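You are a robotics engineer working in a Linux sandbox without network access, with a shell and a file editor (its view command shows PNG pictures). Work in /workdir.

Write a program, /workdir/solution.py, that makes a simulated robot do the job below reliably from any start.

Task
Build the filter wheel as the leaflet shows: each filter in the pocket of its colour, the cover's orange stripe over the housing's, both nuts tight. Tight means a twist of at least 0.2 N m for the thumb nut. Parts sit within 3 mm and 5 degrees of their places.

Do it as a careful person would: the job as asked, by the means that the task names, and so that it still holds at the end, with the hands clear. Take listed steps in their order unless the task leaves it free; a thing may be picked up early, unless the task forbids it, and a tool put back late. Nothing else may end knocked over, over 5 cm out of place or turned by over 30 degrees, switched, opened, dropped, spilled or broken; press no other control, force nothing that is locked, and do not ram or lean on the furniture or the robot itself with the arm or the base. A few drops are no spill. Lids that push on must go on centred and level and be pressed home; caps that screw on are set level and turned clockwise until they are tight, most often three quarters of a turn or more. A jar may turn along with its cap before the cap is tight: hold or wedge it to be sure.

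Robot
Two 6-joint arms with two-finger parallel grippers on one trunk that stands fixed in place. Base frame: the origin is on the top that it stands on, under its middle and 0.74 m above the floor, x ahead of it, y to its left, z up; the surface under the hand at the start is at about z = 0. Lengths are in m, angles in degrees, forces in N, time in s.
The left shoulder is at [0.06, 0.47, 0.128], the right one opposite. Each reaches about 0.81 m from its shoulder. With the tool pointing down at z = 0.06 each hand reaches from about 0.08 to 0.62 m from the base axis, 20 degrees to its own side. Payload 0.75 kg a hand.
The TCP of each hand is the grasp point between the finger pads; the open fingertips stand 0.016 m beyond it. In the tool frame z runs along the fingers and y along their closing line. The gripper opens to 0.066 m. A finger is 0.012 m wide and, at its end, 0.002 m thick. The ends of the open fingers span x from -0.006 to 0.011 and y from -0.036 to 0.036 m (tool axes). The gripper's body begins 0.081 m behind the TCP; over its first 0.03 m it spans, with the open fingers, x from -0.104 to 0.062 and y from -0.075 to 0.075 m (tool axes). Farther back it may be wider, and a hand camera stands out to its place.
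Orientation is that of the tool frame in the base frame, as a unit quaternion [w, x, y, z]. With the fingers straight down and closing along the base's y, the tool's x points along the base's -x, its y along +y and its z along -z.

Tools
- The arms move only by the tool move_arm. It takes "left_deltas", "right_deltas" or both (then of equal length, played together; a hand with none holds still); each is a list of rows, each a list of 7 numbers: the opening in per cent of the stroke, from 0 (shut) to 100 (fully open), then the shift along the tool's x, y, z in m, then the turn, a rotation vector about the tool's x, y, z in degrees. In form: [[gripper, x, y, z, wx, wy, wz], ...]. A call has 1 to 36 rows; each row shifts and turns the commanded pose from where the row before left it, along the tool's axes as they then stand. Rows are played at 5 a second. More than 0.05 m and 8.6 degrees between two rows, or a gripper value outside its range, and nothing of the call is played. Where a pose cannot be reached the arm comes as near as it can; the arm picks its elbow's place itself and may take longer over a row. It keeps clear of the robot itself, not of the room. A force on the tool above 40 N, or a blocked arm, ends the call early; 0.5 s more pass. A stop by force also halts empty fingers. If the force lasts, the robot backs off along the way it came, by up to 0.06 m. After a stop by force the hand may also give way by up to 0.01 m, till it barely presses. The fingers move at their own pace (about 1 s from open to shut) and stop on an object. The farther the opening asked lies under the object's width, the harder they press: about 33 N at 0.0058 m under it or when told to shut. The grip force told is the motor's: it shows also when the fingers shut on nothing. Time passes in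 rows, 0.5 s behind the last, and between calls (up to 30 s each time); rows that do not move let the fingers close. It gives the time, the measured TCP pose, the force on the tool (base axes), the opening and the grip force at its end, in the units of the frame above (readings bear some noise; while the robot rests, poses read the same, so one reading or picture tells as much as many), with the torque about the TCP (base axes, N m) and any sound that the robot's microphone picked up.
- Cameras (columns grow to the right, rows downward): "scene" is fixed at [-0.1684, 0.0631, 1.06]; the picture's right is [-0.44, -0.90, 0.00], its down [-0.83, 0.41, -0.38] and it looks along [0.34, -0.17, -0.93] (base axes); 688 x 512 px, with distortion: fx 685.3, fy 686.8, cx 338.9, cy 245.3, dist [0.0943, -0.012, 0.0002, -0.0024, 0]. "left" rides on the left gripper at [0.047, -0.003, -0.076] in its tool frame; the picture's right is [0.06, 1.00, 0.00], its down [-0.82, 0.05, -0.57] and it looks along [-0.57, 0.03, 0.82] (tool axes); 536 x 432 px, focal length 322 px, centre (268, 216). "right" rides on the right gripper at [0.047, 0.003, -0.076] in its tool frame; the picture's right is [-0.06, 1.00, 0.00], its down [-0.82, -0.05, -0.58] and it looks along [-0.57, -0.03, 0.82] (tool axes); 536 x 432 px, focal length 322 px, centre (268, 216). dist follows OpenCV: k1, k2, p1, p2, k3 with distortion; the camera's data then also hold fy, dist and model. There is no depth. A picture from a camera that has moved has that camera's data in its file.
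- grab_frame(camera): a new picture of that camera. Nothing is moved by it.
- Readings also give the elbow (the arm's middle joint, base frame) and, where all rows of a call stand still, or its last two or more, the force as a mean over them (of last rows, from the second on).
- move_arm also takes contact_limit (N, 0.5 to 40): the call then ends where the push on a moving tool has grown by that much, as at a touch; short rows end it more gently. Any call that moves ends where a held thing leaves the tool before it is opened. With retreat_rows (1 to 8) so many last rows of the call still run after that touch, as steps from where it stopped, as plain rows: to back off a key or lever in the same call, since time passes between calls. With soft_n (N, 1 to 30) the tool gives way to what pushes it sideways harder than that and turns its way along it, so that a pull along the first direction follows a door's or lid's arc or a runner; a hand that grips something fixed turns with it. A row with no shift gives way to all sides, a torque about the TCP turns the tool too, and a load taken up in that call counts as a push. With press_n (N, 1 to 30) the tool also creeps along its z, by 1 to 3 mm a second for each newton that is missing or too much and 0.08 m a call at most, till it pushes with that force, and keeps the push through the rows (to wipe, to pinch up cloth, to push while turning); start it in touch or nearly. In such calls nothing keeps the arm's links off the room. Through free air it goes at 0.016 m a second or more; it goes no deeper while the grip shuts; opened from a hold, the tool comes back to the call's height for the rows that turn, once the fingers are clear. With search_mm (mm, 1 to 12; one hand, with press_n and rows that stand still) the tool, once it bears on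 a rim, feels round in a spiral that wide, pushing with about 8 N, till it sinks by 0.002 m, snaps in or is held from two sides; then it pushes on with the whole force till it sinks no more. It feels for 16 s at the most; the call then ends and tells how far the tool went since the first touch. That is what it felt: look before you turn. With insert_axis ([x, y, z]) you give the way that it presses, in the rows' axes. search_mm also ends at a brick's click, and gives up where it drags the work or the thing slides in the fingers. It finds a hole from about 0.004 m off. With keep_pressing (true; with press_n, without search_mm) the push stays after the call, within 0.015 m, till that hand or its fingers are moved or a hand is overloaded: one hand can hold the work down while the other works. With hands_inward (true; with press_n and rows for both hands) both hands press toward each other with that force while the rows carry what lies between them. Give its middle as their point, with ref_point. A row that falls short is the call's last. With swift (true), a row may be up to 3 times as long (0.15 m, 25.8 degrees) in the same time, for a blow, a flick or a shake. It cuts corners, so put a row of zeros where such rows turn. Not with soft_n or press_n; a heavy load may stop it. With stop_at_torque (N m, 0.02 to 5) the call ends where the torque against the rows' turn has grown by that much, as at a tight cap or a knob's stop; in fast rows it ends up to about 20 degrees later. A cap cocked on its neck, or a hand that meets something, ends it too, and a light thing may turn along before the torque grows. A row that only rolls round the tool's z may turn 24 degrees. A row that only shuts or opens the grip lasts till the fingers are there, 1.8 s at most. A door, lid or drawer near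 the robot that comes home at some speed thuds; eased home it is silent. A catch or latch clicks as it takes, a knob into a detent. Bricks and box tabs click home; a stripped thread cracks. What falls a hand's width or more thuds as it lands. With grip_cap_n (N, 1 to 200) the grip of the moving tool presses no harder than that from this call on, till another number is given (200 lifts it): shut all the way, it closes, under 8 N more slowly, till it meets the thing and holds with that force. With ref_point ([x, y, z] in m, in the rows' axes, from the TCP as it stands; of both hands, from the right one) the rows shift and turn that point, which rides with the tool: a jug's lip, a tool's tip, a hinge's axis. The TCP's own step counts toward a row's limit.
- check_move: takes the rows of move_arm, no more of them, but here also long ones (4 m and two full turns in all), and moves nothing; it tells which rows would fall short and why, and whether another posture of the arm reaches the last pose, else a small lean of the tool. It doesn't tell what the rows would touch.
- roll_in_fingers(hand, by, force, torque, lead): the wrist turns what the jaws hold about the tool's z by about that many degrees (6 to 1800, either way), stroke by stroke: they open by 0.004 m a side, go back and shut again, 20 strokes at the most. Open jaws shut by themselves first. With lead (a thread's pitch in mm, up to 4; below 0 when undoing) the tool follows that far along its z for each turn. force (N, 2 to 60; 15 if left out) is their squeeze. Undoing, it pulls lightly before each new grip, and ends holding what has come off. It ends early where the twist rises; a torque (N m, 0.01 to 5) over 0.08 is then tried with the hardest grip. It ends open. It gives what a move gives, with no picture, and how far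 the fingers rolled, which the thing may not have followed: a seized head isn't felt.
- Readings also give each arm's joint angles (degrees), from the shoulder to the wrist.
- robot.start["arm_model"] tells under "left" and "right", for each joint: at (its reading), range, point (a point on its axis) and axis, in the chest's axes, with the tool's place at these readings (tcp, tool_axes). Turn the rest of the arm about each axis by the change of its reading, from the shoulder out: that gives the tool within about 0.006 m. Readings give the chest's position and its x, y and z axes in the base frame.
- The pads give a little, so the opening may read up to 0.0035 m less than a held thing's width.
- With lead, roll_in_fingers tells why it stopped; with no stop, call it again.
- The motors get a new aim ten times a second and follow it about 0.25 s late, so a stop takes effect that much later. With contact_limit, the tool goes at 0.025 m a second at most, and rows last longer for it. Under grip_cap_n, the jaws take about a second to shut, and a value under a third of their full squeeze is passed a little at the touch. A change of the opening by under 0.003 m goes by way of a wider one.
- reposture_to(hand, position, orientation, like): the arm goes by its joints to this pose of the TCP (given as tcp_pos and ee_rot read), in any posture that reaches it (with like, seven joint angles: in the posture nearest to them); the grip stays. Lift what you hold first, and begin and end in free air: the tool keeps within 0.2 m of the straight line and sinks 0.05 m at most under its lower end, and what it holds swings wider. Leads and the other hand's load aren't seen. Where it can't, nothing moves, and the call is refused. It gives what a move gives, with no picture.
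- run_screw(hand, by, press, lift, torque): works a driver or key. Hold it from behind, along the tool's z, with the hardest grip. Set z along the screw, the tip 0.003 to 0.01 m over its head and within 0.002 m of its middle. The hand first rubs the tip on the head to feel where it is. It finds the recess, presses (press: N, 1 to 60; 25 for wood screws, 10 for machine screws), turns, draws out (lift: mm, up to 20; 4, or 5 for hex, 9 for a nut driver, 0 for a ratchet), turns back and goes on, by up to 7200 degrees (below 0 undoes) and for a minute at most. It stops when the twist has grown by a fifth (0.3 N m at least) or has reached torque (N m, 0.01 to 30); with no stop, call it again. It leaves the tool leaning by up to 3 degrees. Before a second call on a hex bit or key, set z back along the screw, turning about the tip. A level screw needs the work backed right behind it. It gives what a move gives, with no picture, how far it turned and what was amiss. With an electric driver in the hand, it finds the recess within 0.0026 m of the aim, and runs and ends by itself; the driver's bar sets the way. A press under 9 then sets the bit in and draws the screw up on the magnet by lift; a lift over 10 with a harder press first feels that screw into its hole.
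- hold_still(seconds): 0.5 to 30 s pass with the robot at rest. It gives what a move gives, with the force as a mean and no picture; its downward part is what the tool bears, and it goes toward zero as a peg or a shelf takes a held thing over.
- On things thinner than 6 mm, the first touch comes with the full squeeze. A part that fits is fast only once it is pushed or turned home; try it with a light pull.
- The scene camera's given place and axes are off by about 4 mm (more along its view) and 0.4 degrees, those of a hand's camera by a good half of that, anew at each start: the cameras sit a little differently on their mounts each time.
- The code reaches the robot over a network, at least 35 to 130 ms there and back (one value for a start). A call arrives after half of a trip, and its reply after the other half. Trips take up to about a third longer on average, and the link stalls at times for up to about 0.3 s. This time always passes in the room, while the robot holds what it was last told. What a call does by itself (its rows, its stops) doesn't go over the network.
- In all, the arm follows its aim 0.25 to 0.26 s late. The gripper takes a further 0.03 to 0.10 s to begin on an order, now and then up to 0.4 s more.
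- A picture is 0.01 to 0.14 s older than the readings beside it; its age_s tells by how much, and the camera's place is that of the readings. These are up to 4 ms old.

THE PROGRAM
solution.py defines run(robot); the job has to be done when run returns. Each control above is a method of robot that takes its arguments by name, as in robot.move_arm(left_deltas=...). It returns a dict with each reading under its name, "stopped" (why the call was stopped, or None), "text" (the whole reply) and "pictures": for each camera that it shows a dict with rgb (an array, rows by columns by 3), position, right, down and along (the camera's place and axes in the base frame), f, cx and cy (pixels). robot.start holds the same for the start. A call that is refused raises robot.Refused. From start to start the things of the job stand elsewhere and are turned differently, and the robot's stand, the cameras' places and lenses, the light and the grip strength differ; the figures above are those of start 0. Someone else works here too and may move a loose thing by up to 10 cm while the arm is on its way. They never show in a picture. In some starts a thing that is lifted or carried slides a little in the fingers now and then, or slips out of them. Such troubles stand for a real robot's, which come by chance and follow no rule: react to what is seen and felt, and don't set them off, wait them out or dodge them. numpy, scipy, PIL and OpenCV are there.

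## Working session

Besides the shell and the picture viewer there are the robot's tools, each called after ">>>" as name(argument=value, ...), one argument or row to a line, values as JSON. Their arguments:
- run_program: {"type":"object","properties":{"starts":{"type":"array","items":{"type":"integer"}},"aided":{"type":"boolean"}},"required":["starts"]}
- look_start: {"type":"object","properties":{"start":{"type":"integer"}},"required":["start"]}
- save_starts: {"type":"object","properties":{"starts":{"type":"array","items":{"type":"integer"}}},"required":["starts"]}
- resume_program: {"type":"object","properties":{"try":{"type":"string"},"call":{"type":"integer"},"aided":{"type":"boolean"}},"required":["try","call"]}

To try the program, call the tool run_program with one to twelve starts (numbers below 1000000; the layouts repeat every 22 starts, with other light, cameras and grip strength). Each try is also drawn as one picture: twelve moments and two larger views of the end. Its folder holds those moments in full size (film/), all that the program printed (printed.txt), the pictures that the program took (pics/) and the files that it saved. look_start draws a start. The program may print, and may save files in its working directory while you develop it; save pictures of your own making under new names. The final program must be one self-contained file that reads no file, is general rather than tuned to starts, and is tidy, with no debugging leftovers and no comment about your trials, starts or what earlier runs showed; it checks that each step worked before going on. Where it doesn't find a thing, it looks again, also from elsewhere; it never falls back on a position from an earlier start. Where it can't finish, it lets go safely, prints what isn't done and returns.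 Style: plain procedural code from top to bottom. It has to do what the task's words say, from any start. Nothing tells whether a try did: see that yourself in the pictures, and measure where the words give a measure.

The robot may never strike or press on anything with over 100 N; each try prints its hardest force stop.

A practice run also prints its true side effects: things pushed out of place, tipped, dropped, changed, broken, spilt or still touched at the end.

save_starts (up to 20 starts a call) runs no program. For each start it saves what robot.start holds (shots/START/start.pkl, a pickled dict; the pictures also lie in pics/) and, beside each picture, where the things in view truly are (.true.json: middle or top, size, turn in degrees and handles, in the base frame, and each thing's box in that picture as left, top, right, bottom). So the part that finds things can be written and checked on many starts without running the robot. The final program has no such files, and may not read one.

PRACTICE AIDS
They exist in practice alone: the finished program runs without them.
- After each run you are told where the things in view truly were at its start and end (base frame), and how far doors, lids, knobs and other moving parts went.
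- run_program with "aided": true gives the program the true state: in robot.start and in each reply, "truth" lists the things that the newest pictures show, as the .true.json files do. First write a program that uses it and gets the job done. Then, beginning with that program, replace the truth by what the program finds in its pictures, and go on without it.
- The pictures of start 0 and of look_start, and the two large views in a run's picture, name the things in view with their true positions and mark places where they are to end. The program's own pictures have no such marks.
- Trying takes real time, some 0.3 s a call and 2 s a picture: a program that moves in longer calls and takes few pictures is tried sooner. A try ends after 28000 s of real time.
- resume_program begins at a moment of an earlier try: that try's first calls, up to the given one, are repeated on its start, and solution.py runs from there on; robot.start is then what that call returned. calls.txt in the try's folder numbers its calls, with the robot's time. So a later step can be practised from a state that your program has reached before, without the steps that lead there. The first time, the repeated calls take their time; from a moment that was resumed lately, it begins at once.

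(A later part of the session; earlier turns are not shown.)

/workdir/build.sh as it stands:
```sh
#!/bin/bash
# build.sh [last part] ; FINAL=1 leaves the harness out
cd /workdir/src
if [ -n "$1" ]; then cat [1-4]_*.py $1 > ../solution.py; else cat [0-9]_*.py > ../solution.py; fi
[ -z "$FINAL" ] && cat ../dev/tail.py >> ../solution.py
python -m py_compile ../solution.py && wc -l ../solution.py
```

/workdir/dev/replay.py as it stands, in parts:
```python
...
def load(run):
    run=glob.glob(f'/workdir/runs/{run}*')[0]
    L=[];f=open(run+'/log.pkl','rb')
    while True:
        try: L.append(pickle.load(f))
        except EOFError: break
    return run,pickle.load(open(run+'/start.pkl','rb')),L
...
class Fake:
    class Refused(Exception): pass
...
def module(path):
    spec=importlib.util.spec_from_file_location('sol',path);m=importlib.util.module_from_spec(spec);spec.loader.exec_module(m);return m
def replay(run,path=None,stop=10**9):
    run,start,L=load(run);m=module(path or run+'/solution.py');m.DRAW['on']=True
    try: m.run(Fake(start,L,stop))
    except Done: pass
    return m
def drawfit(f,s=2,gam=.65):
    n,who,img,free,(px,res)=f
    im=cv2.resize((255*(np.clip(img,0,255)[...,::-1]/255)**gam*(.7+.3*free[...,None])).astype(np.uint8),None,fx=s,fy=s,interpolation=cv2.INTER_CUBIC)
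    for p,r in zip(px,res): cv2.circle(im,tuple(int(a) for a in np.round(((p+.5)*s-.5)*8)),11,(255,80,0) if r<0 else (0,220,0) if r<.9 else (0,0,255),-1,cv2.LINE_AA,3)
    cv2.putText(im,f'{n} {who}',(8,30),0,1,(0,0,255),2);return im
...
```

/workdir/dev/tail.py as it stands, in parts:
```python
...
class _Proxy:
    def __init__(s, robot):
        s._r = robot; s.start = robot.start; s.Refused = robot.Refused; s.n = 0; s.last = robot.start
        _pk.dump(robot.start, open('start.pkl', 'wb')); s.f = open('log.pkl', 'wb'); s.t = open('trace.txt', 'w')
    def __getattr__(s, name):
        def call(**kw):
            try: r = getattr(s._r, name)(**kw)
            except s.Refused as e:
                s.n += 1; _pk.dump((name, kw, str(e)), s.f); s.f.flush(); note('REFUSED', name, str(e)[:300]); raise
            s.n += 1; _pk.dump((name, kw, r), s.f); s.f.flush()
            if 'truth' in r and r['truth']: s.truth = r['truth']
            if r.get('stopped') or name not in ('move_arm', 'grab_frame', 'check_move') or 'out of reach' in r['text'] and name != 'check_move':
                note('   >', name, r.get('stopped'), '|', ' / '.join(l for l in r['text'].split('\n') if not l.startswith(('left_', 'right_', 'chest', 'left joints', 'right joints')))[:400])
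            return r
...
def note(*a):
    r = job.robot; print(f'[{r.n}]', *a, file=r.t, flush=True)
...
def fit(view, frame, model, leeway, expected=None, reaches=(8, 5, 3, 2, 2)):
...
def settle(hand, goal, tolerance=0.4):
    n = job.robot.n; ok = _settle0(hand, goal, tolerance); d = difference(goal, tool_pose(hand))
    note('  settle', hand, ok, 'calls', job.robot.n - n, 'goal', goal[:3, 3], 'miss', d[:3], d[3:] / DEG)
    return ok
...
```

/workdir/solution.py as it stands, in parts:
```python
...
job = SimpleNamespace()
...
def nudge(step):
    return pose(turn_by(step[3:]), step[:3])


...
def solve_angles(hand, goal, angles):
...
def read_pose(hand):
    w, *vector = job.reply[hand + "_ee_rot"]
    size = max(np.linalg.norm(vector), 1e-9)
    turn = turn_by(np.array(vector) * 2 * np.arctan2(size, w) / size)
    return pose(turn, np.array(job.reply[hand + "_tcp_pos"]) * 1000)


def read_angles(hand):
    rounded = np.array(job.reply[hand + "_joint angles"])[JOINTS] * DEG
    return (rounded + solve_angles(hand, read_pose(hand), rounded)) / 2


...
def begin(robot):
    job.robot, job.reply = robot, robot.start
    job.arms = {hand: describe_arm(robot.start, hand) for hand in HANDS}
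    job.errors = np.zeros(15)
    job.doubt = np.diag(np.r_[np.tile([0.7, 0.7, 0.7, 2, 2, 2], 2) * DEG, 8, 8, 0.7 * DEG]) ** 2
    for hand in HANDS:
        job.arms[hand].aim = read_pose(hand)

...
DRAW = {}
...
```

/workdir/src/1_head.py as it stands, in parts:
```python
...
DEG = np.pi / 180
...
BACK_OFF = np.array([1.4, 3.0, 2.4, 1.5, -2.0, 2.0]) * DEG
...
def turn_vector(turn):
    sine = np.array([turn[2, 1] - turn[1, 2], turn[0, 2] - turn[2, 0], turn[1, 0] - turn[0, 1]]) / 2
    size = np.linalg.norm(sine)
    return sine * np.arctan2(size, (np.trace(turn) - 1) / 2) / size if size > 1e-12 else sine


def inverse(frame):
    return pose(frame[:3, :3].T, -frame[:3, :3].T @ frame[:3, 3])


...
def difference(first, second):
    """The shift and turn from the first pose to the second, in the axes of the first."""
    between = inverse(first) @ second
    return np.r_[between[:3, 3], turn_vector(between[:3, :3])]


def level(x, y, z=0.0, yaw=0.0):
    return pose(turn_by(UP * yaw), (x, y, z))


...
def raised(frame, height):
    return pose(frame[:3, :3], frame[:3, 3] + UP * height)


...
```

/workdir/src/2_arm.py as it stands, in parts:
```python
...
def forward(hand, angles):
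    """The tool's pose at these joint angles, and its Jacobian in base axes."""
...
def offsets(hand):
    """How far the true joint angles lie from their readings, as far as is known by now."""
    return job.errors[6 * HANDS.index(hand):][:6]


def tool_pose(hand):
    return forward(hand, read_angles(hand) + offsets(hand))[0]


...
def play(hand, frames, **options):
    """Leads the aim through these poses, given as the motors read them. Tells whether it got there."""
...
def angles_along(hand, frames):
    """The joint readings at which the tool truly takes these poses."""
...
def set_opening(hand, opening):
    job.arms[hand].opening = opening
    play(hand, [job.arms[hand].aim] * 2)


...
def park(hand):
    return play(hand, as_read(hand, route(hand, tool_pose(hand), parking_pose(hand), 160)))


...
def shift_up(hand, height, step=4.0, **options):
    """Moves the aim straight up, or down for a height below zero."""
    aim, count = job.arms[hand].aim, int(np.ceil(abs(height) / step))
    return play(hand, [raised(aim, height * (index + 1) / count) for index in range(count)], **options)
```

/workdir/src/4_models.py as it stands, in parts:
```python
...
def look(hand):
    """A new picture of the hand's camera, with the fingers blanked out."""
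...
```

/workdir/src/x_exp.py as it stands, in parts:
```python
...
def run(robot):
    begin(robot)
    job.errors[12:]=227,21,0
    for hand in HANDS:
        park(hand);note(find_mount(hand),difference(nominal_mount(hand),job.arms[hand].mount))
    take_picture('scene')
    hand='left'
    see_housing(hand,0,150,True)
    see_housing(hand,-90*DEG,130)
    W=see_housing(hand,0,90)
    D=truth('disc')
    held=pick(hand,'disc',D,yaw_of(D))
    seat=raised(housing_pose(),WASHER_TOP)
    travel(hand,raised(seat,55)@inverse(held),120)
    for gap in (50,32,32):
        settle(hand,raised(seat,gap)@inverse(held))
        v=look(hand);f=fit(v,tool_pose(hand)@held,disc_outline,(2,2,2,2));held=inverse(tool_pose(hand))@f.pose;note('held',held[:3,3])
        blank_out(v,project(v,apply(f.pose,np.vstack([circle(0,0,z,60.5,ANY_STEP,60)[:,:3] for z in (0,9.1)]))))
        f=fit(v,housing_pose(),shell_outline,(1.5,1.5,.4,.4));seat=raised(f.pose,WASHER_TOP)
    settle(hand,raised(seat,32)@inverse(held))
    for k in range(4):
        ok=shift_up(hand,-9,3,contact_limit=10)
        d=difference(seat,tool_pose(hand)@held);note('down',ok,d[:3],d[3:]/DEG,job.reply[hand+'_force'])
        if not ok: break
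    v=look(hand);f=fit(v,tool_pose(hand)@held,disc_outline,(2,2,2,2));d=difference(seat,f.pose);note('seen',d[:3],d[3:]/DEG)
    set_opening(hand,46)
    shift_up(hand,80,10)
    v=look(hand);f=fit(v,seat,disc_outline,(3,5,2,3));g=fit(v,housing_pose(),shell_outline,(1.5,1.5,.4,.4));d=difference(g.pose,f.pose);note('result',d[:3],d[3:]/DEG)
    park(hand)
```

>>> run_program(
  starts=[0],
  aided=true,
)

```text
start 0: the program ran to its end; ended at 76 s after 46 calls; force stops 0; side effects: none; picture: runs/009_start0/film.png
truly, at the start (base frame, m): filter disc middle [0.29, 0.213, 0.012], turned -83.0 degrees; red filter middle [0.338, -0.104, 0.009], turned 142.0 degrees; yellow filter middle [0.156, -0.155, 0.009], turned 135.0 degrees; green filter middle [0.092, 0.298, 0.009], turned -122.0 degrees; blue filter middle [0.073, -0.139, 0.009], turned 7.0 degrees; purple filter middle [0.087, 0.173, 0.009], turned 139.0 degrees; clear cover middle [0.263, -0.341, 0.011], turned 157.0 degrees; thumb nut middle [0.015, 0.09, 0.008], turned -22.0 degrees; thumb nut middle [0.145, 0.182, 0.008], turned -180.0 degrees; leaflet middle [0.523, -0.057, 0.133], turned -85.0 degrees
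truly, at the end (base frame, m): filter disc middle [0.225, 0.02, 0.023], turned -89.0 degrees; red filter middle [0.338, -0.104, 0.009], turned 142.0 degrees; yellow filter middle [0.156, -0.155, 0.009], turned 135.0 degrees; green filter middle [0.092, 0.298, 0.009], turned -122.0 degrees; blue filter middle [0.073, -0.139, 0.009], turned 7.0 degrees; purple filter middle [0.087, 0.173, 0.009], turned 139.0 degrees; clear cover middle [0.263, -0.341, 0.011], turned 157.0 degrees; thumb nut middle [0.015, 0.09, 0.008], turned -22.0 degrees; thumb nut middle [0.145, 0.182, 0.008], turned -180.0 degrees; leaflet middle [0.523, -0.057, 0.133], turned -85.0 degrees
calls 46 clock 75.7 cpu 2.9
```

```bash
cd /workdir; cat $(ls -d runs/* | tail -1)/trace.txt | cut -c1-260
```

```text
[2]   fit find_mount n=99 share=0.99 at [ 0.03 -4.25 88.45] yaw=-87.1 tilt=34.9 moved [-0.17 -0.21 -1.11] [ 0.07 -0.14  0.22] sd [0.03 0.03 0.07]
[2] True [-0.06 -0.57  0.83  0.    0.   -0.  ]
[4]   fit find_mount n=98 share=0.98 at [-0.35 -6.   91.97] yaw=-92.9 tilt=35.0 moved [-0.73 -0.14  2.78] [-0.08  0.   -0.28] sd [0.03 0.03 0.08]
[4] True [ 0.45  0.98 -2.7  -0.   -0.    0.  ]
[7]   fit see_housing n=230 share=0.90 at [229.86  26.44   2.66] yaw=-0.9 tilt=1.7 moved [-0.63 -0.19  1.82] [0.06 0.01 0.66] sd [0.05 0.03 0.1 ]
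[7] housing [226.35  18.57   0.16] [226.32  18.58   0.  ] [-0.17  0.22  0.13  1.22 -1.24  0.6   0.    0.    0.    0.    0.    0.  ]
[9]   fit see_housing n=233 share=0.83 at [226.98  18.96  -0.01] yaw=-0.1 tilt=0.1 moved [ 0.66  0.38 -0.01] [ 0.1  -0.11  0.01] sd [0.03 0.05 0.06]
[9] housing [226.51  18.6    0.02] [226.22  18.43   0.  ] [-0.13  0.22  0.12  1.27 -1.26  0.62  0.    0.    0.    0.    0.    0.  ]
[11]   fit see_housing n=209 share=0.91 at [225.71  18.05  -0.16] yaw=-0.0 tilt=0.2 moved [-0.51 -0.38 -0.16] [0.04 0.24 0.03] sd [0.04 0.03 0.05]
[11] housing [226.27  17.99  -0.09] [226.58  18.19   0.  ] [-0.15  0.19  0.15  1.21 -1.34  0.59  0.    0.    0.    0.    0.    0.  ]
[13]   fit pick n=317 share=0.99 at [292.79 211.27  -1.02] yaw=7.0 tilt=0.1 moved [ 2.56 -2.05 -1.02] [ 0.14  0.01 -0.01] sd [0.04 0.02 0.08]
[15]   settle left True calls 2 goal [296.38 210.18  52.84] miss [0.28 0.29 0.73] [ 0.3  -0.09  0.08]
[16]   fit pick n=290 share=1.00 at [293.51 210.04  -0.91] yaw=6.9 tilt=0.3 moved [-0.36  0.17 -0.45] [ 0.16  0.09 -0.06] sd [0.03 0.02 0.05]
[17]   settle left True calls 1 goal [296.53 209.61  52.7 ] miss [0.28 0.02 0.8 ] [-0.17  0.17  0.12]
[18] at grasp [ 0.7  -0.37 -1.6 ]
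[19] opening 29.1 33.0 [ 1.24  0.21 -0.83]
[20]   fit pick n=227 share=0.99 at [293.62 209.58  -0.65] yaw=6.8 tilt=0.1 moved [-0.37  0.25 -0.05] [-0.05  0.06 -0.07] sd [0.02 0.02 0.04]
[20] held [ 1.57 -0.03 29.19]
[22]   fit pick n=225 share=0.98 at [289.31 213.46  56.51] yaw=6.7 tilt=1.7 moved [ 0.07 -0.04  0.04] [-0.11 -0.18  0.02] sd [0.02 0.02 0.04]
[22] held [ 1.5  -0.08 29.15] [291.6 213.   85.6]
[27]   settle left False calls 4 goal [228.67  16.27  90.64] miss [ 0.86 -0.17 -1.11] [ 0.22  0.18 -0.07]
[28]   fit run n=225 share=0.98 at [226.1   16.04  62.64] yaw=-0.0 tilt=0.3 moved [ 0.   -0.01  0.02] [-0.06  0.02 -0.03] sd [0.02 0.02 0.04]
[28] held [ 1.5  -0.09 29.13]
[28]   fit run n=0 share=0.00 at [227.04  16.35   0.  ] yaw=-0.1 tilt=0.0 moved [0. 0. 0.] [0. 0. 0.] sd [1.5 1.5 1.5]
[29]   settle left True calls 1 goal [228.66  16.26  72.62] miss [0.06 0.14 0.67] [-0.01 -0.12  0.25]
[30]   fit run n=226 share=0.99 at [227.02  16.51  42.86] yaw=-0.3 tilt=0.1 moved [-0.02  0.    0.03] [0.02 0.02 0.  ] sd [0.02 0.02 0.04]
[30] held [ 1.51 -0.09 29.09]
[30]   fit run n=19 share=0.76 at [226.61  15.94   0.42] yaw=-0.2 tilt=0.2 moved [-0.43 -0.4   0.42] [-0.03  0.19 -0.11] sd [0.5  0.15 0.09]
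[34]   settle left True calls 4 goal [228.33  15.87  73.01] miss [-0.31  0.02  0.78] [-0.12 -0.29  0.15]
[35]   fit run n=226 share=0.99 at [227.07  16.04  43.13] yaw=-0.3 tilt=0.1 moved [0.   0.01 0.  ] [ 0.02 -0.    0.  ] sd [0.02 0.02 0.04]
[35] held [ 1.51 -0.08 29.09]
[35]   fit run n=20 share=0.80 at [226.79  15.92   0.59] yaw=-0.1 tilt=0.2 moved [-0.25 -0.43  0.59] [-0.02  0.16 -0.05] sd [0.49 0.15 0.09]
[39]   settle left False calls 4 goal [228.49  15.84  73.17] miss [-0.41 -0.54 -1.49] [ 0.09 -0.09 -0.16]
[40] down True [-0.05 -0.48 24.48] [ 0.02 -0.02  0.23] [1.2, -2.6, 2.4]
[41]    > move_arm stopped in row 3 (left hand): the force on the tool changed by as much as was asked; the commanded pose now lies on the row's line, as far along as the tool got | clock: 66.0 / stopped in row 3 (left hand): the force on the tool changed by a
[41] down False [-0.2   0.29 22.74] [ 0.07 -0.    0.23] [-3.7, 10.2, -4.9]
[42]   fit run n=228 share=1.00 at [226.57  16.44  35.03] yaw=0.1 tilt=0.9 moved [-0.09  0.22  0.21] [0.74 0.19 0.01] sd [0.02 0.02 0.04]
[42] seen [-0.29  0.51 22.94] [0.81 0.19 0.24]
[45]   fit run n=333 share=1.00 at [226.93  16.33  11.76] yaw=0.6 tilt=0.1 moved [ 0.13  0.41 -0.33] [-0.05 -0.2   0.72] sd [0.04 0.02 0.11]
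[45]   fit run n=95 share=0.84 at [226.09  15.8    2.03] yaw=0.1 tilt=0.3 moved [-0.95 -0.55  2.03] [0.22 0.23 0.17] sd [0.07 0.06 0.11]
[45] result [0.8  0.57 9.73] [-0.29 -0.27  0.5 ]
```

```bash
cd /workdir; python dev/replay.py 009 11 16 28 35 42 45
```

```text
replay ends at 45 move_arm
```

View /workdir/view/a.png

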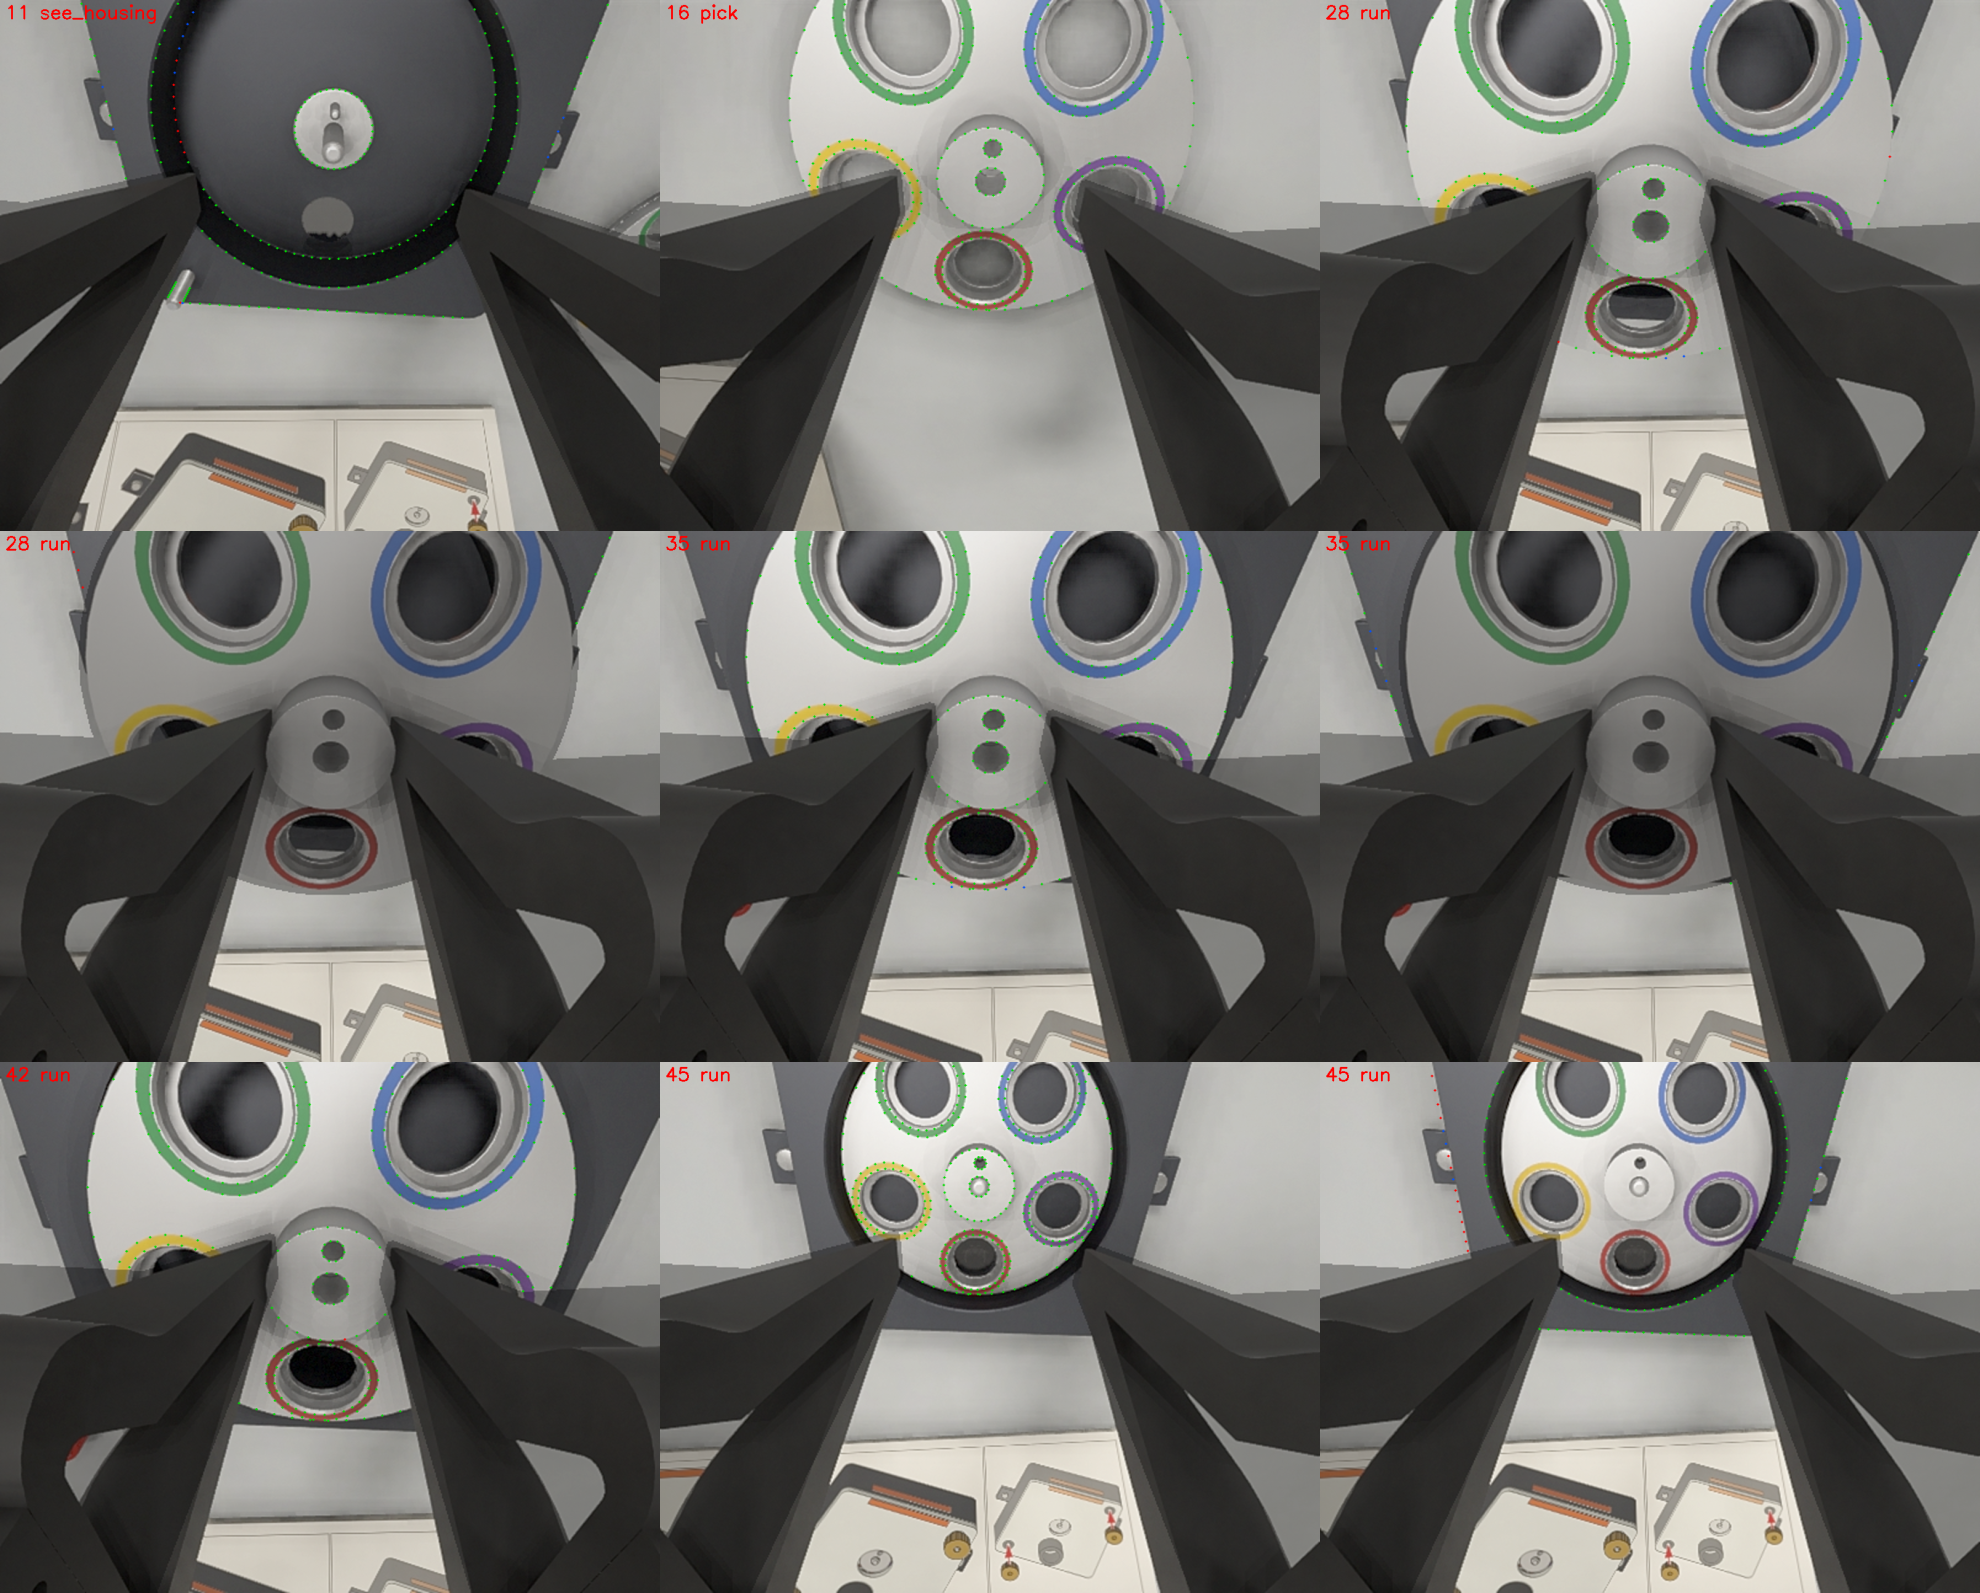

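```bash
cd /workdir; cat > dev/t1.py <<'E'
import sys;sys.path.insert(0,'dev')
from replay import *
run,start,L=load('009');m=module(run+'/solution.py');m.begin(Fake(start,L,0))
h='left';aim=m.read_pose(h)
for i,(name,kw,r) in enumerate(L):
    if name=='move_arm':
        m.job.reply=r
        if h+'_deltas' not in kw: continue
        for row in kw[h+'_deltas']: aim=aim@m.nudge(np.r_[np.array(row[1:4])*1000,np.radians(row[4:])])
        q=m.read_angles(h);qc=m.solve_angles(h,aim,q)
        print(i+1,len(kw[h+'_deltas']),r['clock'],m.read_pose(h)[:3,3],'lag',np.degrees(q-qc),'q',np.degrees(q))
E
python dev/t1.py; python - <<'E'
import sys;sys.path.insert(0,'/workdir/dev')
from replay import *
m=replay('009',None,45);f=m.DRAW['fits'][-1];cv2.imwrite('/workdir/view/a.png',drawfit(f,3)[:760,150:1450])
E
```

```text
1 20 4.7 [330.5 449.9 187.3] lag [-0.75  0.23  0.33  1.07 -0.4  -1.02] q [  3.49 -15.85 114.65   1.08  81.41   3.19]
6 20 12.8 [226.4  23.6 150.5] lag [ 0.12 -0.79  1.16 -0.42 -0.66 -0.05] q [69.7  24.11 71.1  -0.37 84.52 69.48]
8 21 17.9 [227.2  22.8 136.5] lag [ 0.17 -0.63  0.26 -0.2  -0.32  0.47] q [ 70.09  25.    72.4   -1.43  82.86 -20.41]
10 21 22.9 [227.3  22.2  98.9] lag [ 0.18 -0.79  0.07 -0.21 -0.11  0.1 ] q [70.08 26.5  77.28 -1.44 76.33 69.21]
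12 11 25.8 [292.  217.1 101.5] lag [ 0.02 -0.27  0.06  0.19 -0.21 -0.19] q [ 47.99   2.42 111.99  -0.98  66.2   53.98]
14 6 27.8 [297.3 214.9  59.4] lag [-0.14 -0.67 -0.19 -0.11 -0.04 -0.07] q [ 47.7    6.89 115.29  -1.29  58.    53.98]
15 6 29.6 [294.6 215.9  53.7] lag [-0.19 -0.84  0.18  0.02 -0.57 -0.29] q [ 47.79   7.41 115.87  -1.06  57.52  53.86]
17 6 31.5 [294.2 215.8  53. ] lag [-0.19 -0.65  0.06  0.1  -0.42 -0.46] q [ 47.9    7.82 115.41  -1.17  58.2   53.99]
18 7 33.5 [293.9 215.1  30.7] lag [-0.1  -0.75 -0.18  0.19  0.02 -0.43] q [ 47.98  10.41 116.96  -1.14  54.13  54.14]
19 2 34.8 [293.6 215.6  30. ] lag [-0.03 -0.77  0.03  0.09 -0.16 -0.22] q [ 48.05  10.39 117.18  -1.24  53.95  54.34]
21 7 36.9 [289.9 219.4  86.7] lag [-0.12  0.46  1.23  0.2  -0.81 -0.24] q [ 47.98   4.73 112.19  -0.97  66.38  54.03]
23 11 39.9 [229.4  23.   97. ] lag [ 0.13 -0.73  0.24 -0.41 -0.13  0.39] q [69.78 27.81 75.49 -1.24 78.58 69.52]
24 6 41.6 [231.2  23.2  89.9] lag [-0.05 -0.34 -0.04 -0.53  0.02 -0.03] q [69.6  28.44 75.79 -1.36 77.91 69.1 ]
25 6 43.4 [228.9  22.1  92.7] lag [ 0.06 -0.35  0.01 -0.62 -0.1   0.38] q [69.8  27.83 76.28 -1.11 77.31 69.42]
26 6 45.1 [230.7  23.4  92.7] lag [-0.13 -0.39  0.11 -0.63 -0.11 -0.02] q [69.51 27.82 76.34 -1.08 77.43 68.59]
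27 6 46.9 [228.7  22.5  93.7] lag [-0.12 -0.55  0.14 -0.37 -0.13 -0.02] q [69.7  27.7  76.31 -0.83 77.4  69.03]
29 6 48.8 [229.5  22.6  73.9] lag [-0.09 -0.55  0.29 -0.53 -0.3  -0.15] q [69.76 28.91 78.21 -1.24 74.46 68.89]
31 6 50.8 [229.6  22.2  75.1] lag [-0.2  -0.56  0.32 -0.46 -0.35 -0.01] q [69.62 28.94 77.93 -0.93 74.74 69.03]
32 6 52.5 [228.6  21.8  75.8] lag [-0.09 -0.47  0.02 -0.55  0.02 -0.08] q [69.79 29.01 77.68 -1.   75.07 68.78]
33 6 54.3 [228.1  22.4  74.9] lag [-0.09 -0.6   0.25 -0.31 -0.15 -0.12] q [69.7  28.82 78.17 -0.7  74.61 68.86]
34 6 56.0 [229.4  22.1  74.3] lag [-0.   -0.52  0.27 -0.63 -0.24 -0.12] q [69.79 29.02 77.96 -1.26 74.64 68.92]
36 6 58.2 [229.9  21.9  75.8] lag [-0.12 -0.51  0.15 -0.44 -0.18  0.1 ] q [69.58 28.93 77.82 -0.8  74.77 69.13]
37 6 59.9 [229.3  22.3  74.9] lag [-0.12 -0.51  0.13 -0.57 -0.19 -0.19] q [69.71 28.91 77.95 -1.09 74.68 68.6 ]
38 6 61.7 [228.3  22.4  73.7] lag [-0.11 -0.54  0.57 -0.29 -0.56 -0.17] q [69.68 28.91 78.27 -0.7  74.42 68.96]
39 6 63.5 [229.9  21.5  76.8] lag [-0.13 -0.58  0.31 -0.35 -0.39 -0.03] q [69.68 28.91 77.66 -1.01 74.92 69.1 ]
40 3 64.6 [229.1  21.5  67.9] lag [-0.11 -0.52  0.21 -0.31 -0.22  0.02] q [69.71 29.51 78.45 -0.98 73.65 69.18]
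41 3 66.0 [229.1  22.2  65.9] lag [-0.13 -1.09 -0.28 -0.3   0.88 -0.01] q [69.7  29.51 78.8  -0.98 73.35 69.17]
43 2 68.7 [229.4  21.6  65.6] lag [-0.12 -1.07 -0.29 -0.34  0.65  0.01] q [69.71 29.53 78.79 -1.02 73.12 69.19]
44 8 70.9 [229.1  23.9 134.8] lag [-0.1   0.45 -0.57 -0.35  1.39  0.24] q [69.67 27.4  68.89 -0.99 87.13 69.22]
46 20 75.7 [320.7 452.7 190.4] lag [-0.85 -0.6  -1.08  1.02  1.86 -1.28] q [  4.22 -16.67 114.79  -0.58  83.74   3.11]
replay ends at 45 move_arm
```

View /workdir/view/a.png

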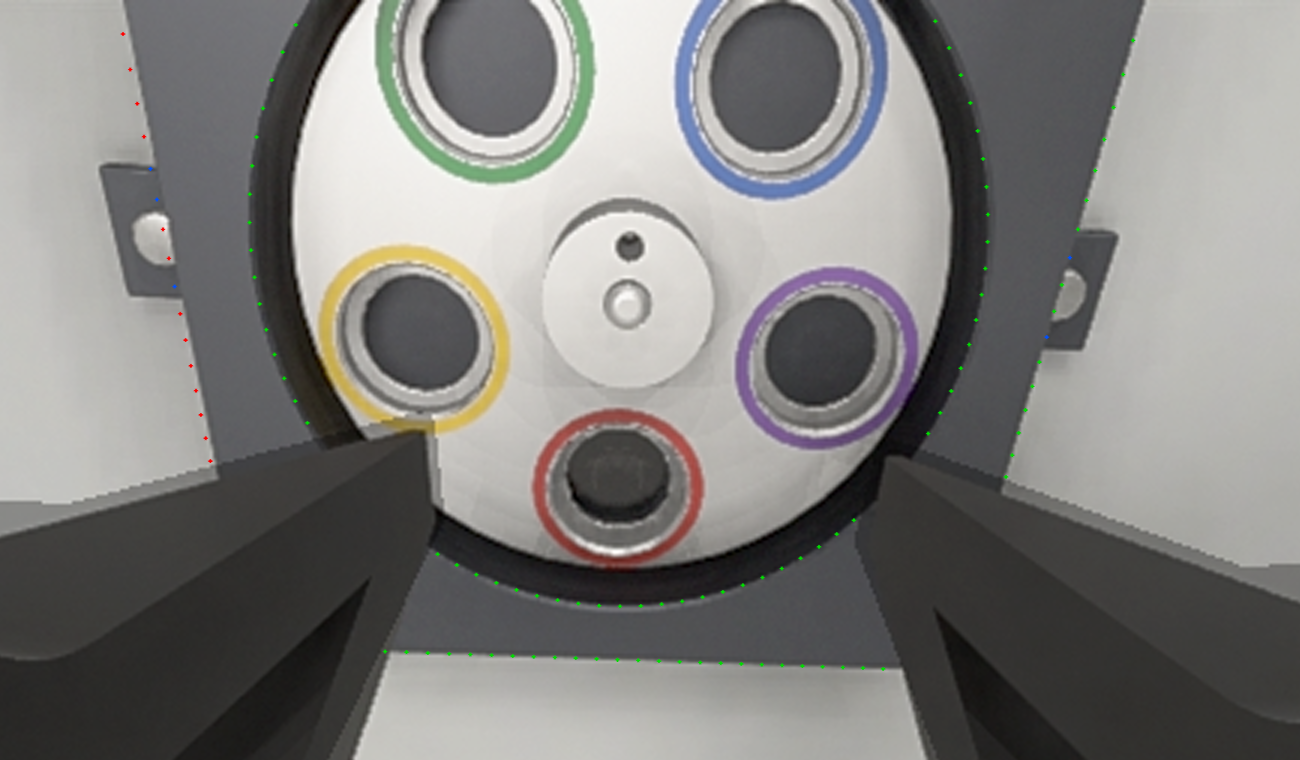

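```bash
cd /workdir; python - <<'E'
s=open('dev/tail.py').read()
s=s.replace("""        _pk.dump(robot.start, open('start.pkl', 'wb'));""","""        s.old = []
        if robot.start['clock'] > 0:
            import glob
            run, n = open('/workdir/dev/resume.txt').read().split(); run = glob.glob(f'/workdir/runs/{run}*')[0]
            s.start = _pk.load(open(run + '/start.pkl', 'rb')); f = open(run + '/log.pkl', 'rb'); s.old = [_pk.load(f) for _ in range(int(n))]
        _pk.dump(s.start, open('start.pkl', 'wb'));""")
s=s.replace("""            try: r = getattr(s._r, name)(**kw)
""","""            try:
                if s.n < len(s.old):
                    assert s.old[s.n][0] == name, ('diverged', s.n, name, s.old[s.n][0])
                    r = s.old[s.n][2]
                    if isinstance(r, str): raise s.Refused(r)
                else: r = getattr(s._r, name)(**kw)
""")
open('dev/tail.py','w').write(s)
s=open('src/x_exp.py').read()
i=s.index("    for gap in (50,32,32):")
s=s[:i]+'''    point=held[:3,3]
    for trial in range(4):
        goal=raised(seat,38)@inverse(held)
        angles=angles_along(hand,[goal])[0]
        play(hand,[forward(hand,angles-share*BACK_OFF)[0] for share in (1,1,.6,.35,.2,.15)])
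        job.arms[hand].aim=read_pose(hand)
        note('trial',trial)
        for gap in (38,38,38,36,34,32,30,28,28,28) if trial<2 else (38,34,30,28,28,28):
            creep(hand,raised(seat,gap)@inverse(held),held)
            d=difference(raised(seat,gap),tool_pose(hand)@held);note('  gap',gap,d[:3],d[3:]/DEG)
    ok=shift_up(hand,-32,2,contact_limit=10)
    d=difference(seat,tool_pose(hand)@held);note('down',ok,d[:3],d[3:]/DEG,job.reply[hand+'_force'])
    shift_up(hand,45,5)
    goal=raised(seat,30)@level(1.5,1)@inverse(held)
    settle(hand,goal,1)
    ok=shift_up(hand,-20,2,contact_limit=10)
    d=difference(seat,tool_pose(hand)@held);note('down',ok,d[:3],d[3:]/DEG,job.reply[hand+'_force'])
    play(hand,[job.arms[hand].aim]*4,press_n=8,search_mm=4);note(job.reply['text'][-600:])
    d=difference(seat,tool_pose(hand)@held);note('searched',job.reply['clock'],d[:3],d[3:]/DEG,job.reply[hand+'_force'])
    v=look(hand);f=fit(v,tool_pose(hand)@held,disc_outline,(2,2,2,2));d=difference(seat,f.pose);note('seen',d[:3],d[3:]/DEG)
    set_opening(hand,46)
    job.arms[hand].aim=read_pose(hand)
    shift_up(hand,80,10)
    v=look(hand);f=fit(v,seat,disc_outline,(3,5,2,3));d=difference(seat,f.pose);note('result',d[:3],d[3:]/DEG)
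    park(hand)

from scipy.optimize import nnls
def creep(hand,goal,held):
    angles=read_angles(hand)
    tool,jacobian=forward(hand,angles+offsets(hand))
    now,wanted=tool@held,goal@held
    jacobian[:3]+=np.cross(jacobian[3:].T,now[:3,3]-tool[:3,3]).T
    miss=np.r_[wanted[:3,3]-now[:3,3],turn_vector(wanted[:3,:3]@now[:3,:3].T)]
    weight=np.array([1,1,.2,30,30,60])
    sign=np.sign(BACK_OFF)
    step=sign*nnls(jacobian*weight[:,None]*sign,miss*weight)[0]
    play(hand,[forward(hand,angles+step)[0]])
    job.arms[hand].aim=read_pose(hand)
    note('     step',step/DEG,'got',(read_angles(hand)-angles)/DEG)
'''
open('src/x_exp.py','w').write(s)
E
./build.sh x_exp.py; echo "009 23" > dev/resume.txt; sed -n 20,25p runs/009_start0/calls.txt
```

```text
802 ../solution.py
20 34.9 s grab_frame
21 36.9 s move_arm
22 37.0 s grab_frame
23 39.9 s move_arm
24 41.6 s move_arm
25 43.4 s move_arm
```

>>> resume_program(
  try="009_start0",
  call=23,
  aided=true,
)

```text
start 0: the program ran to its end; ended at 113 s after 47 calls; force stops 0; side effects: none; picture: runs/010_start0/film.png
truly, at the start (base frame, m): filter disc middle [0.29, 0.213, 0.012], turned -83.0 degrees; red filter middle [0.338, -0.104, 0.009], turned 142.0 degrees; yellow filter middle [0.156, -0.155, 0.009], turned 135.0 degrees; green filter middle [0.092, 0.298, 0.009], turned -122.0 degrees; blue filter middle [0.073, -0.139, 0.009], turned 7.0 degrees; purple filter middle [0.087, 0.173, 0.009], turned 139.0 degrees; clear cover middle [0.263, -0.341, 0.011], turned 157.0 degrees; thumb nut middle [0.015, 0.09, 0.008], turned -22.0 degrees; thumb nut middle [0.145, 0.182, 0.008], turned -180.0 degrees; leaflet middle [0.523, -0.057, 0.133], turned -85.0 degrees
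truly, at the end (base frame, m): filter disc middle [0.225, 0.02, 0.023], turned -91.0 degrees; red filter middle [0.338, -0.104, 0.009], turned 142.0 degrees; yellow filter middle [0.156, -0.155, 0.009], turned 135.0 degrees; green filter middle [0.092, 0.298, 0.009], turned -122.0 degrees; blue filter middle [0.073, -0.139, 0.009], turned 7.0 degrees; purple filter middle [0.087, 0.173, 0.009], turned 139.0 degrees; clear cover middle [0.263, -0.341, 0.011], turned 157.0 degrees; thumb nut middle [0.015, 0.09, 0.008], turned -22.0 degrees; thumb nut middle [0.145, 0.182, 0.008], turned -180.0 degrees; leaflet middle [0.523, -0.057, 0.133], turned -85.0 degrees
calls 70 clock 113.0 cpu 3.3
```

```bash
cd /workdir; tail -n +22 $(ls -d runs/* | tail -1)/trace.txt | cut -c1-330
```

```text
[25]      step [ 0.3   0.26  0.52  0.43 -0.46  0.  ] got [ 0.36  0.22  0.67  0.33 -0.46 -0.05]
[25]   gap 38 [-0.36  0.79 -0.5 ] [ 0.16 -0.07 -0.12]
[26]      step [ 0.    0.    0.    0.   -0.21  0.12] got [ 0.04  0.12  0.03  0.18 -0.23  0.02]
[26]   gap 38 [-1.09 -0.14 -1.66] [ 0.03  0.06 -0.09]
[27]      step [ 0.    0.    0.    0.   -0.06  0.08] got [-0.01  0.05 -0.07  0.03  0.09 -0.02]
[27]   gap 38 [-1.17 -0.11 -1.76] [ 0.08  0.11 -0.09]
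[28]      step [ 0.    0.    0.06  0.   -0.15  0.08] got [ 0.   -0.01  0.03  0.   -0.02  0.  ]
[28]   gap 36 [-1.22 -0.06  0.19] [ 0.08  0.11 -0.09]
[29]      step [ 0.    0.08  0.3   0.   -0.53  0.08] got [ 0.   -0.04  0.34 -0.01 -0.86  0.01]
[29]   gap 34 [-0.62 -1.57  0.8 ] [-0.44 -0.09 -0.08]
[30]      step [ 0.    0.23  0.17  0.   -0.    0.07] got [-0.01  0.09  0.27  0.04 -0.19  0.52]
[30]   gap 32 [-1.03 -0.79  0.67] [-0.28  0.    0.46]
[31]      step [ 0.    0.27  0.08  0.   -0.11  0.  ] got [ 0.01  0.4   0.12  0.23 -0.05 -0.44]
[31]   gap 30 [-2.28 -0.11 -1.32] [0.08 0.37 0.08]
[32]      step [ 0.    0.    0.16  0.   -0.4   0.  ] got [-0.   -0.    0.07 -0.05 -0.02  0.1 ]
[32]   gap 28 [-2.2   0.27  0.33] [0.15 0.35 0.17]
[33]      step [ 0.    0.    0.08  0.   -0.37  0.  ] got [-0.    0.1   0.15  0.08 -0.74 -0.01]
[33]   gap 28 [-1.77 -1.63 -1.28] [-0.33  0.24  0.2 ]
[34]      step [ 0.    0.    0.15  0.   -0.    0.  ] got [-0.    0.03  0.03 -0.   -0.07 -0.  ]
[34]   gap 28 [-1.75 -1.65 -1.73] [-0.33  0.24  0.2 ]
[35] trial 1
[36]      step [ 0.21  0.82  0.04  0.43 -0.16  0.11] got [ 0.34  0.8   0.22  0.27 -0.37  0.31]
[36]   gap 38 [-0.45  0.03 -0.7 ] [ 0.01 -0.17  0.04]
[37]      step [ 0.    0.    0.    0.   -0.05  0.  ] got [-0.02  0.2   0.03  0.14 -0.03 -0.04]
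[37]   gap 38 [-0.93  0.17 -2.49] [0.15 0.03 0.06]
[38]      step [ 0.    0.    0.    0.   -0.12  0.  ] got [0.01 0.11 0.01 0.01 0.11 0.  ]
[38]   gap 38 [-1.26  0.74 -3.47] [0.36 0.12 0.06]
[39]      step [ 0.    0.    0.    0.   -0.28  0.  ] got [ 0.    0.01 -0.02  0.    0.01  0.  ]
[39]   gap 36 [-1.26  0.69 -1.47] [0.36 0.12 0.06]
[40]      step [ 0.    0.    0.11  0.   -0.43  0.  ] got [-0.02  0.31 -0.13  0.07 -0.28 -0.02]
[40]   gap 34 [-0.9  -0.67 -1.44] [0.23 0.15 0.07]
[41]      step [ 0.    0.    0.15  0.   -0.13  0.  ] got [ 0.02  0.02 -0.05 -0.03 -0.15  0.03]
[41]   gap 32 [-0.69 -1.47  0.61] [0.08 0.05 0.07]
[42]      step [ 0.    0.    0.54  0.   -0.47  0.  ] got [-0.02  0.    0.17  0.04 -0.38 -0.03]
[42]   gap 30 [-0.49 -2.01  1.71] [-0.12  0.02  0.08]
[43]      step [ 0.    0.    0.75  0.   -0.61  0.  ] got [ 0.   -0.02  0.94 -0.02 -0.82  0.02]
[43]   gap 28 [-1.1  -0.18 -0.84] [-0.02  0.03  0.09]
[44]      step [ 0.    0.    0.    0.   -0.05  0.  ] got [ 0.01  0.    0.02  0.   -0.02  0.01]
[44]   gap 28 [-1.15 -0.17 -0.94] [-0.02  0.03  0.09]
[45]      step [ 0.    0.    0.    0.   -0.06  0.  ] got [-0.   -0.01  0.02 -0.   -0.01 -0.  ]
[45]   gap 28 [-1.15 -0.12 -0.99] [-0.02  0.03  0.09]
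[46] trial 2
[47]      step [ 0.43  1.03  0.09  0.01 -0.    0.43] got [ 0.51  0.76  0.16  0.02 -0.08  0.51]
[47]   gap 38 [-0.63 -0.47  1.91] [-0.36 -0.13  0.  ]
[48]      step [ 0.    0.59  0.19  0.   -0.41  0.  ] got [ 0.03  0.99  0.29 -0.02 -0.19  0.04]
[48]   gap 34 [-1.57  1.58 -3.9 ] [0.67 0.23 0.  ]
[49]      step [ 0.    0.    0.04  0.   -0.56  0.  ] got [-0.01  0.06  0.03  0.01 -0.8  -0.06]
[49]   gap 30 [-0.52 -1.17 -0.57] [-0.   -0.01 -0.04]
[50]      step [ 0.    0.    0.3   0.   -0.19  0.03] got [-0.01  0.01  0.    0.02 -0.12 -0.01]
[50]   gap 28 [-0.4  -1.59  1.34] [-0.11 -0.03 -0.04]
[51]      step [ 0.    0.    0.29  0.   -0.06  0.03] got [ 0.03 -0.01  0.3  -0.08 -0.15  0.06]
[51]   gap 28 [-0.74 -0.61 -0.02] [ 0.04 -0.05 -0.04]
[52]      step [ 0.    0.    0.05  0.   -0.    0.03] got [-0.   -0.    0.03 -0.   -0.02 -0.  ]
[52]   gap 28 [-0.74 -0.56 -0.12] [ 0.04 -0.05 -0.04]
[53] trial 3
[54]      step [ 0.25  0.69  0.24  0.23 -0.48  0.  ] got [ 0.27  0.68  0.27  0.26 -0.46 -0.03]
[54]   gap 38 [-0.34  0.2  -0.09] [ 0.06 -0.04 -0.01]
[55]      step [ 0.    0.25  0.36  0.   -0.65  0.01] got [ 0.04  0.37  0.03 -0.06 -0.42  0.  ]
[55]   gap 34 [-0.14 -0.78  0.61] [ 0.06 -0.09 -0.06]
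[56]      step [ 0.    0.11  0.72  0.   -0.86  0.06] got [-0.01  0.12  0.7  -0.   -0.82  0.  ]
[56]   gap 30 [-0.32 -0.04  0.08] [ 0.06 -0.1  -0.06]
[57]      step [ 0.    0.12  0.21  0.   -0.36  0.05] got [ 0.01  0.01  0.37 -0.   -0.38  0.02]
[57]   gap 28 [-0.63  0.46  0.18] [ 0.06 -0.1  -0.05]
[58]      step [ 0.    0.03  0.    0.   -0.17  0.05] got [-0.01  0.25  0.12  0.05 -0.42 -0.01]
[58]   gap 28 [-0.48 -0.14 -2.52] [-0.   -0.07 -0.03]
[59]      step [ 0.    0.    0.    0.   -0.01  0.03] got [ 0.01  0.    0.15 -0.   -0.16  0.01]
[59]   gap 28 [-0.63  0.07 -3.31] [-0.   -0.07 -0.03]
[60]    > move_arm stopped in row 16 (left hand): the force on the tool changed by as much as was asked; the commanded pose now lies on the row's line, as far along as the tool got | clock: 77.7 / stopped in row 16 (left hand): the force on the tool changed by as much as was asked; the commanded pose now lies on the row's line, 
[60] down False [-0.34 -0.21 -0.23] [-0.19 -0.22  0.1 ] [-2.3, 5.1, -2.8]
[63]   settle left True calls 2 goal [230.17  17.27  70.64] miss [-0.14  0.13  1.29] [-0.15  0.02  0.09]
[64] down True [-0.31 -0.16  9.7 ] [ 0.18  0.19 -0.14] [0.6, -1.5, 1.0]
[65] 342, 0.2738, 0.3521]
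right_tcp_pos: [0.3293, -0.4497, 0.1879]
right_ee_rot: [-0.002, 0.001, 1.0, 0.007]
right_force: [0.4, -0.4, -0.5]
right_mean force: [-0.03, 0.02, -0.01]
right_torque: [0.01, -0.02, -0.04]
right_opening: 0.0662
right_finger_force: 0.2
right_joint angles: [3.7, -16.1, 0.0, 114.7, 0.8, 81.5, 3.7]
right_elbow: [0.0336, -0.4708, 0.4371]
left joints allow a turn about the tool's z of: [240.0, -100.0]
the left tool went since the first touch: [0.0003, -0.0001, -0.0024]
chest position: [-0.0001, 0.0001, 0.1279]
chest axes: [[1.0, 0.0, 0.0001], [0.0, 1.0, 0.0], [-0.0001, 0.0, 1.0]]
[65] searched 103.9 [ 0.05 -0.46 -2.92] [ 0.3   0.42 -0.19] [3.2, -10.5, 7.2]
[66]   fit run n=218 share=0.97 at [226.64  15.77  11.1 ] yaw=-1.1 tilt=0.1 moved [-0.47 -0.1   2.52] [-0.4  -0.33 -0.86] sd [0.02 0.02 0.04]
[66] seen [-0.4  -0.58 -0.4 ] [-0.1   0.09 -1.05]
[69]   fit run n=310 share=1.00 at [227.14  15.87  11.71] yaw=-1.0 tilt=0.1 moved [ 0.1  -0.48  0.21] [-0.04 -0.03 -0.94] sd [0.03 0.02 0.08]
[69] result [ 0.1  -0.48  0.21] [-0.04 -0.03 -0.94]
```

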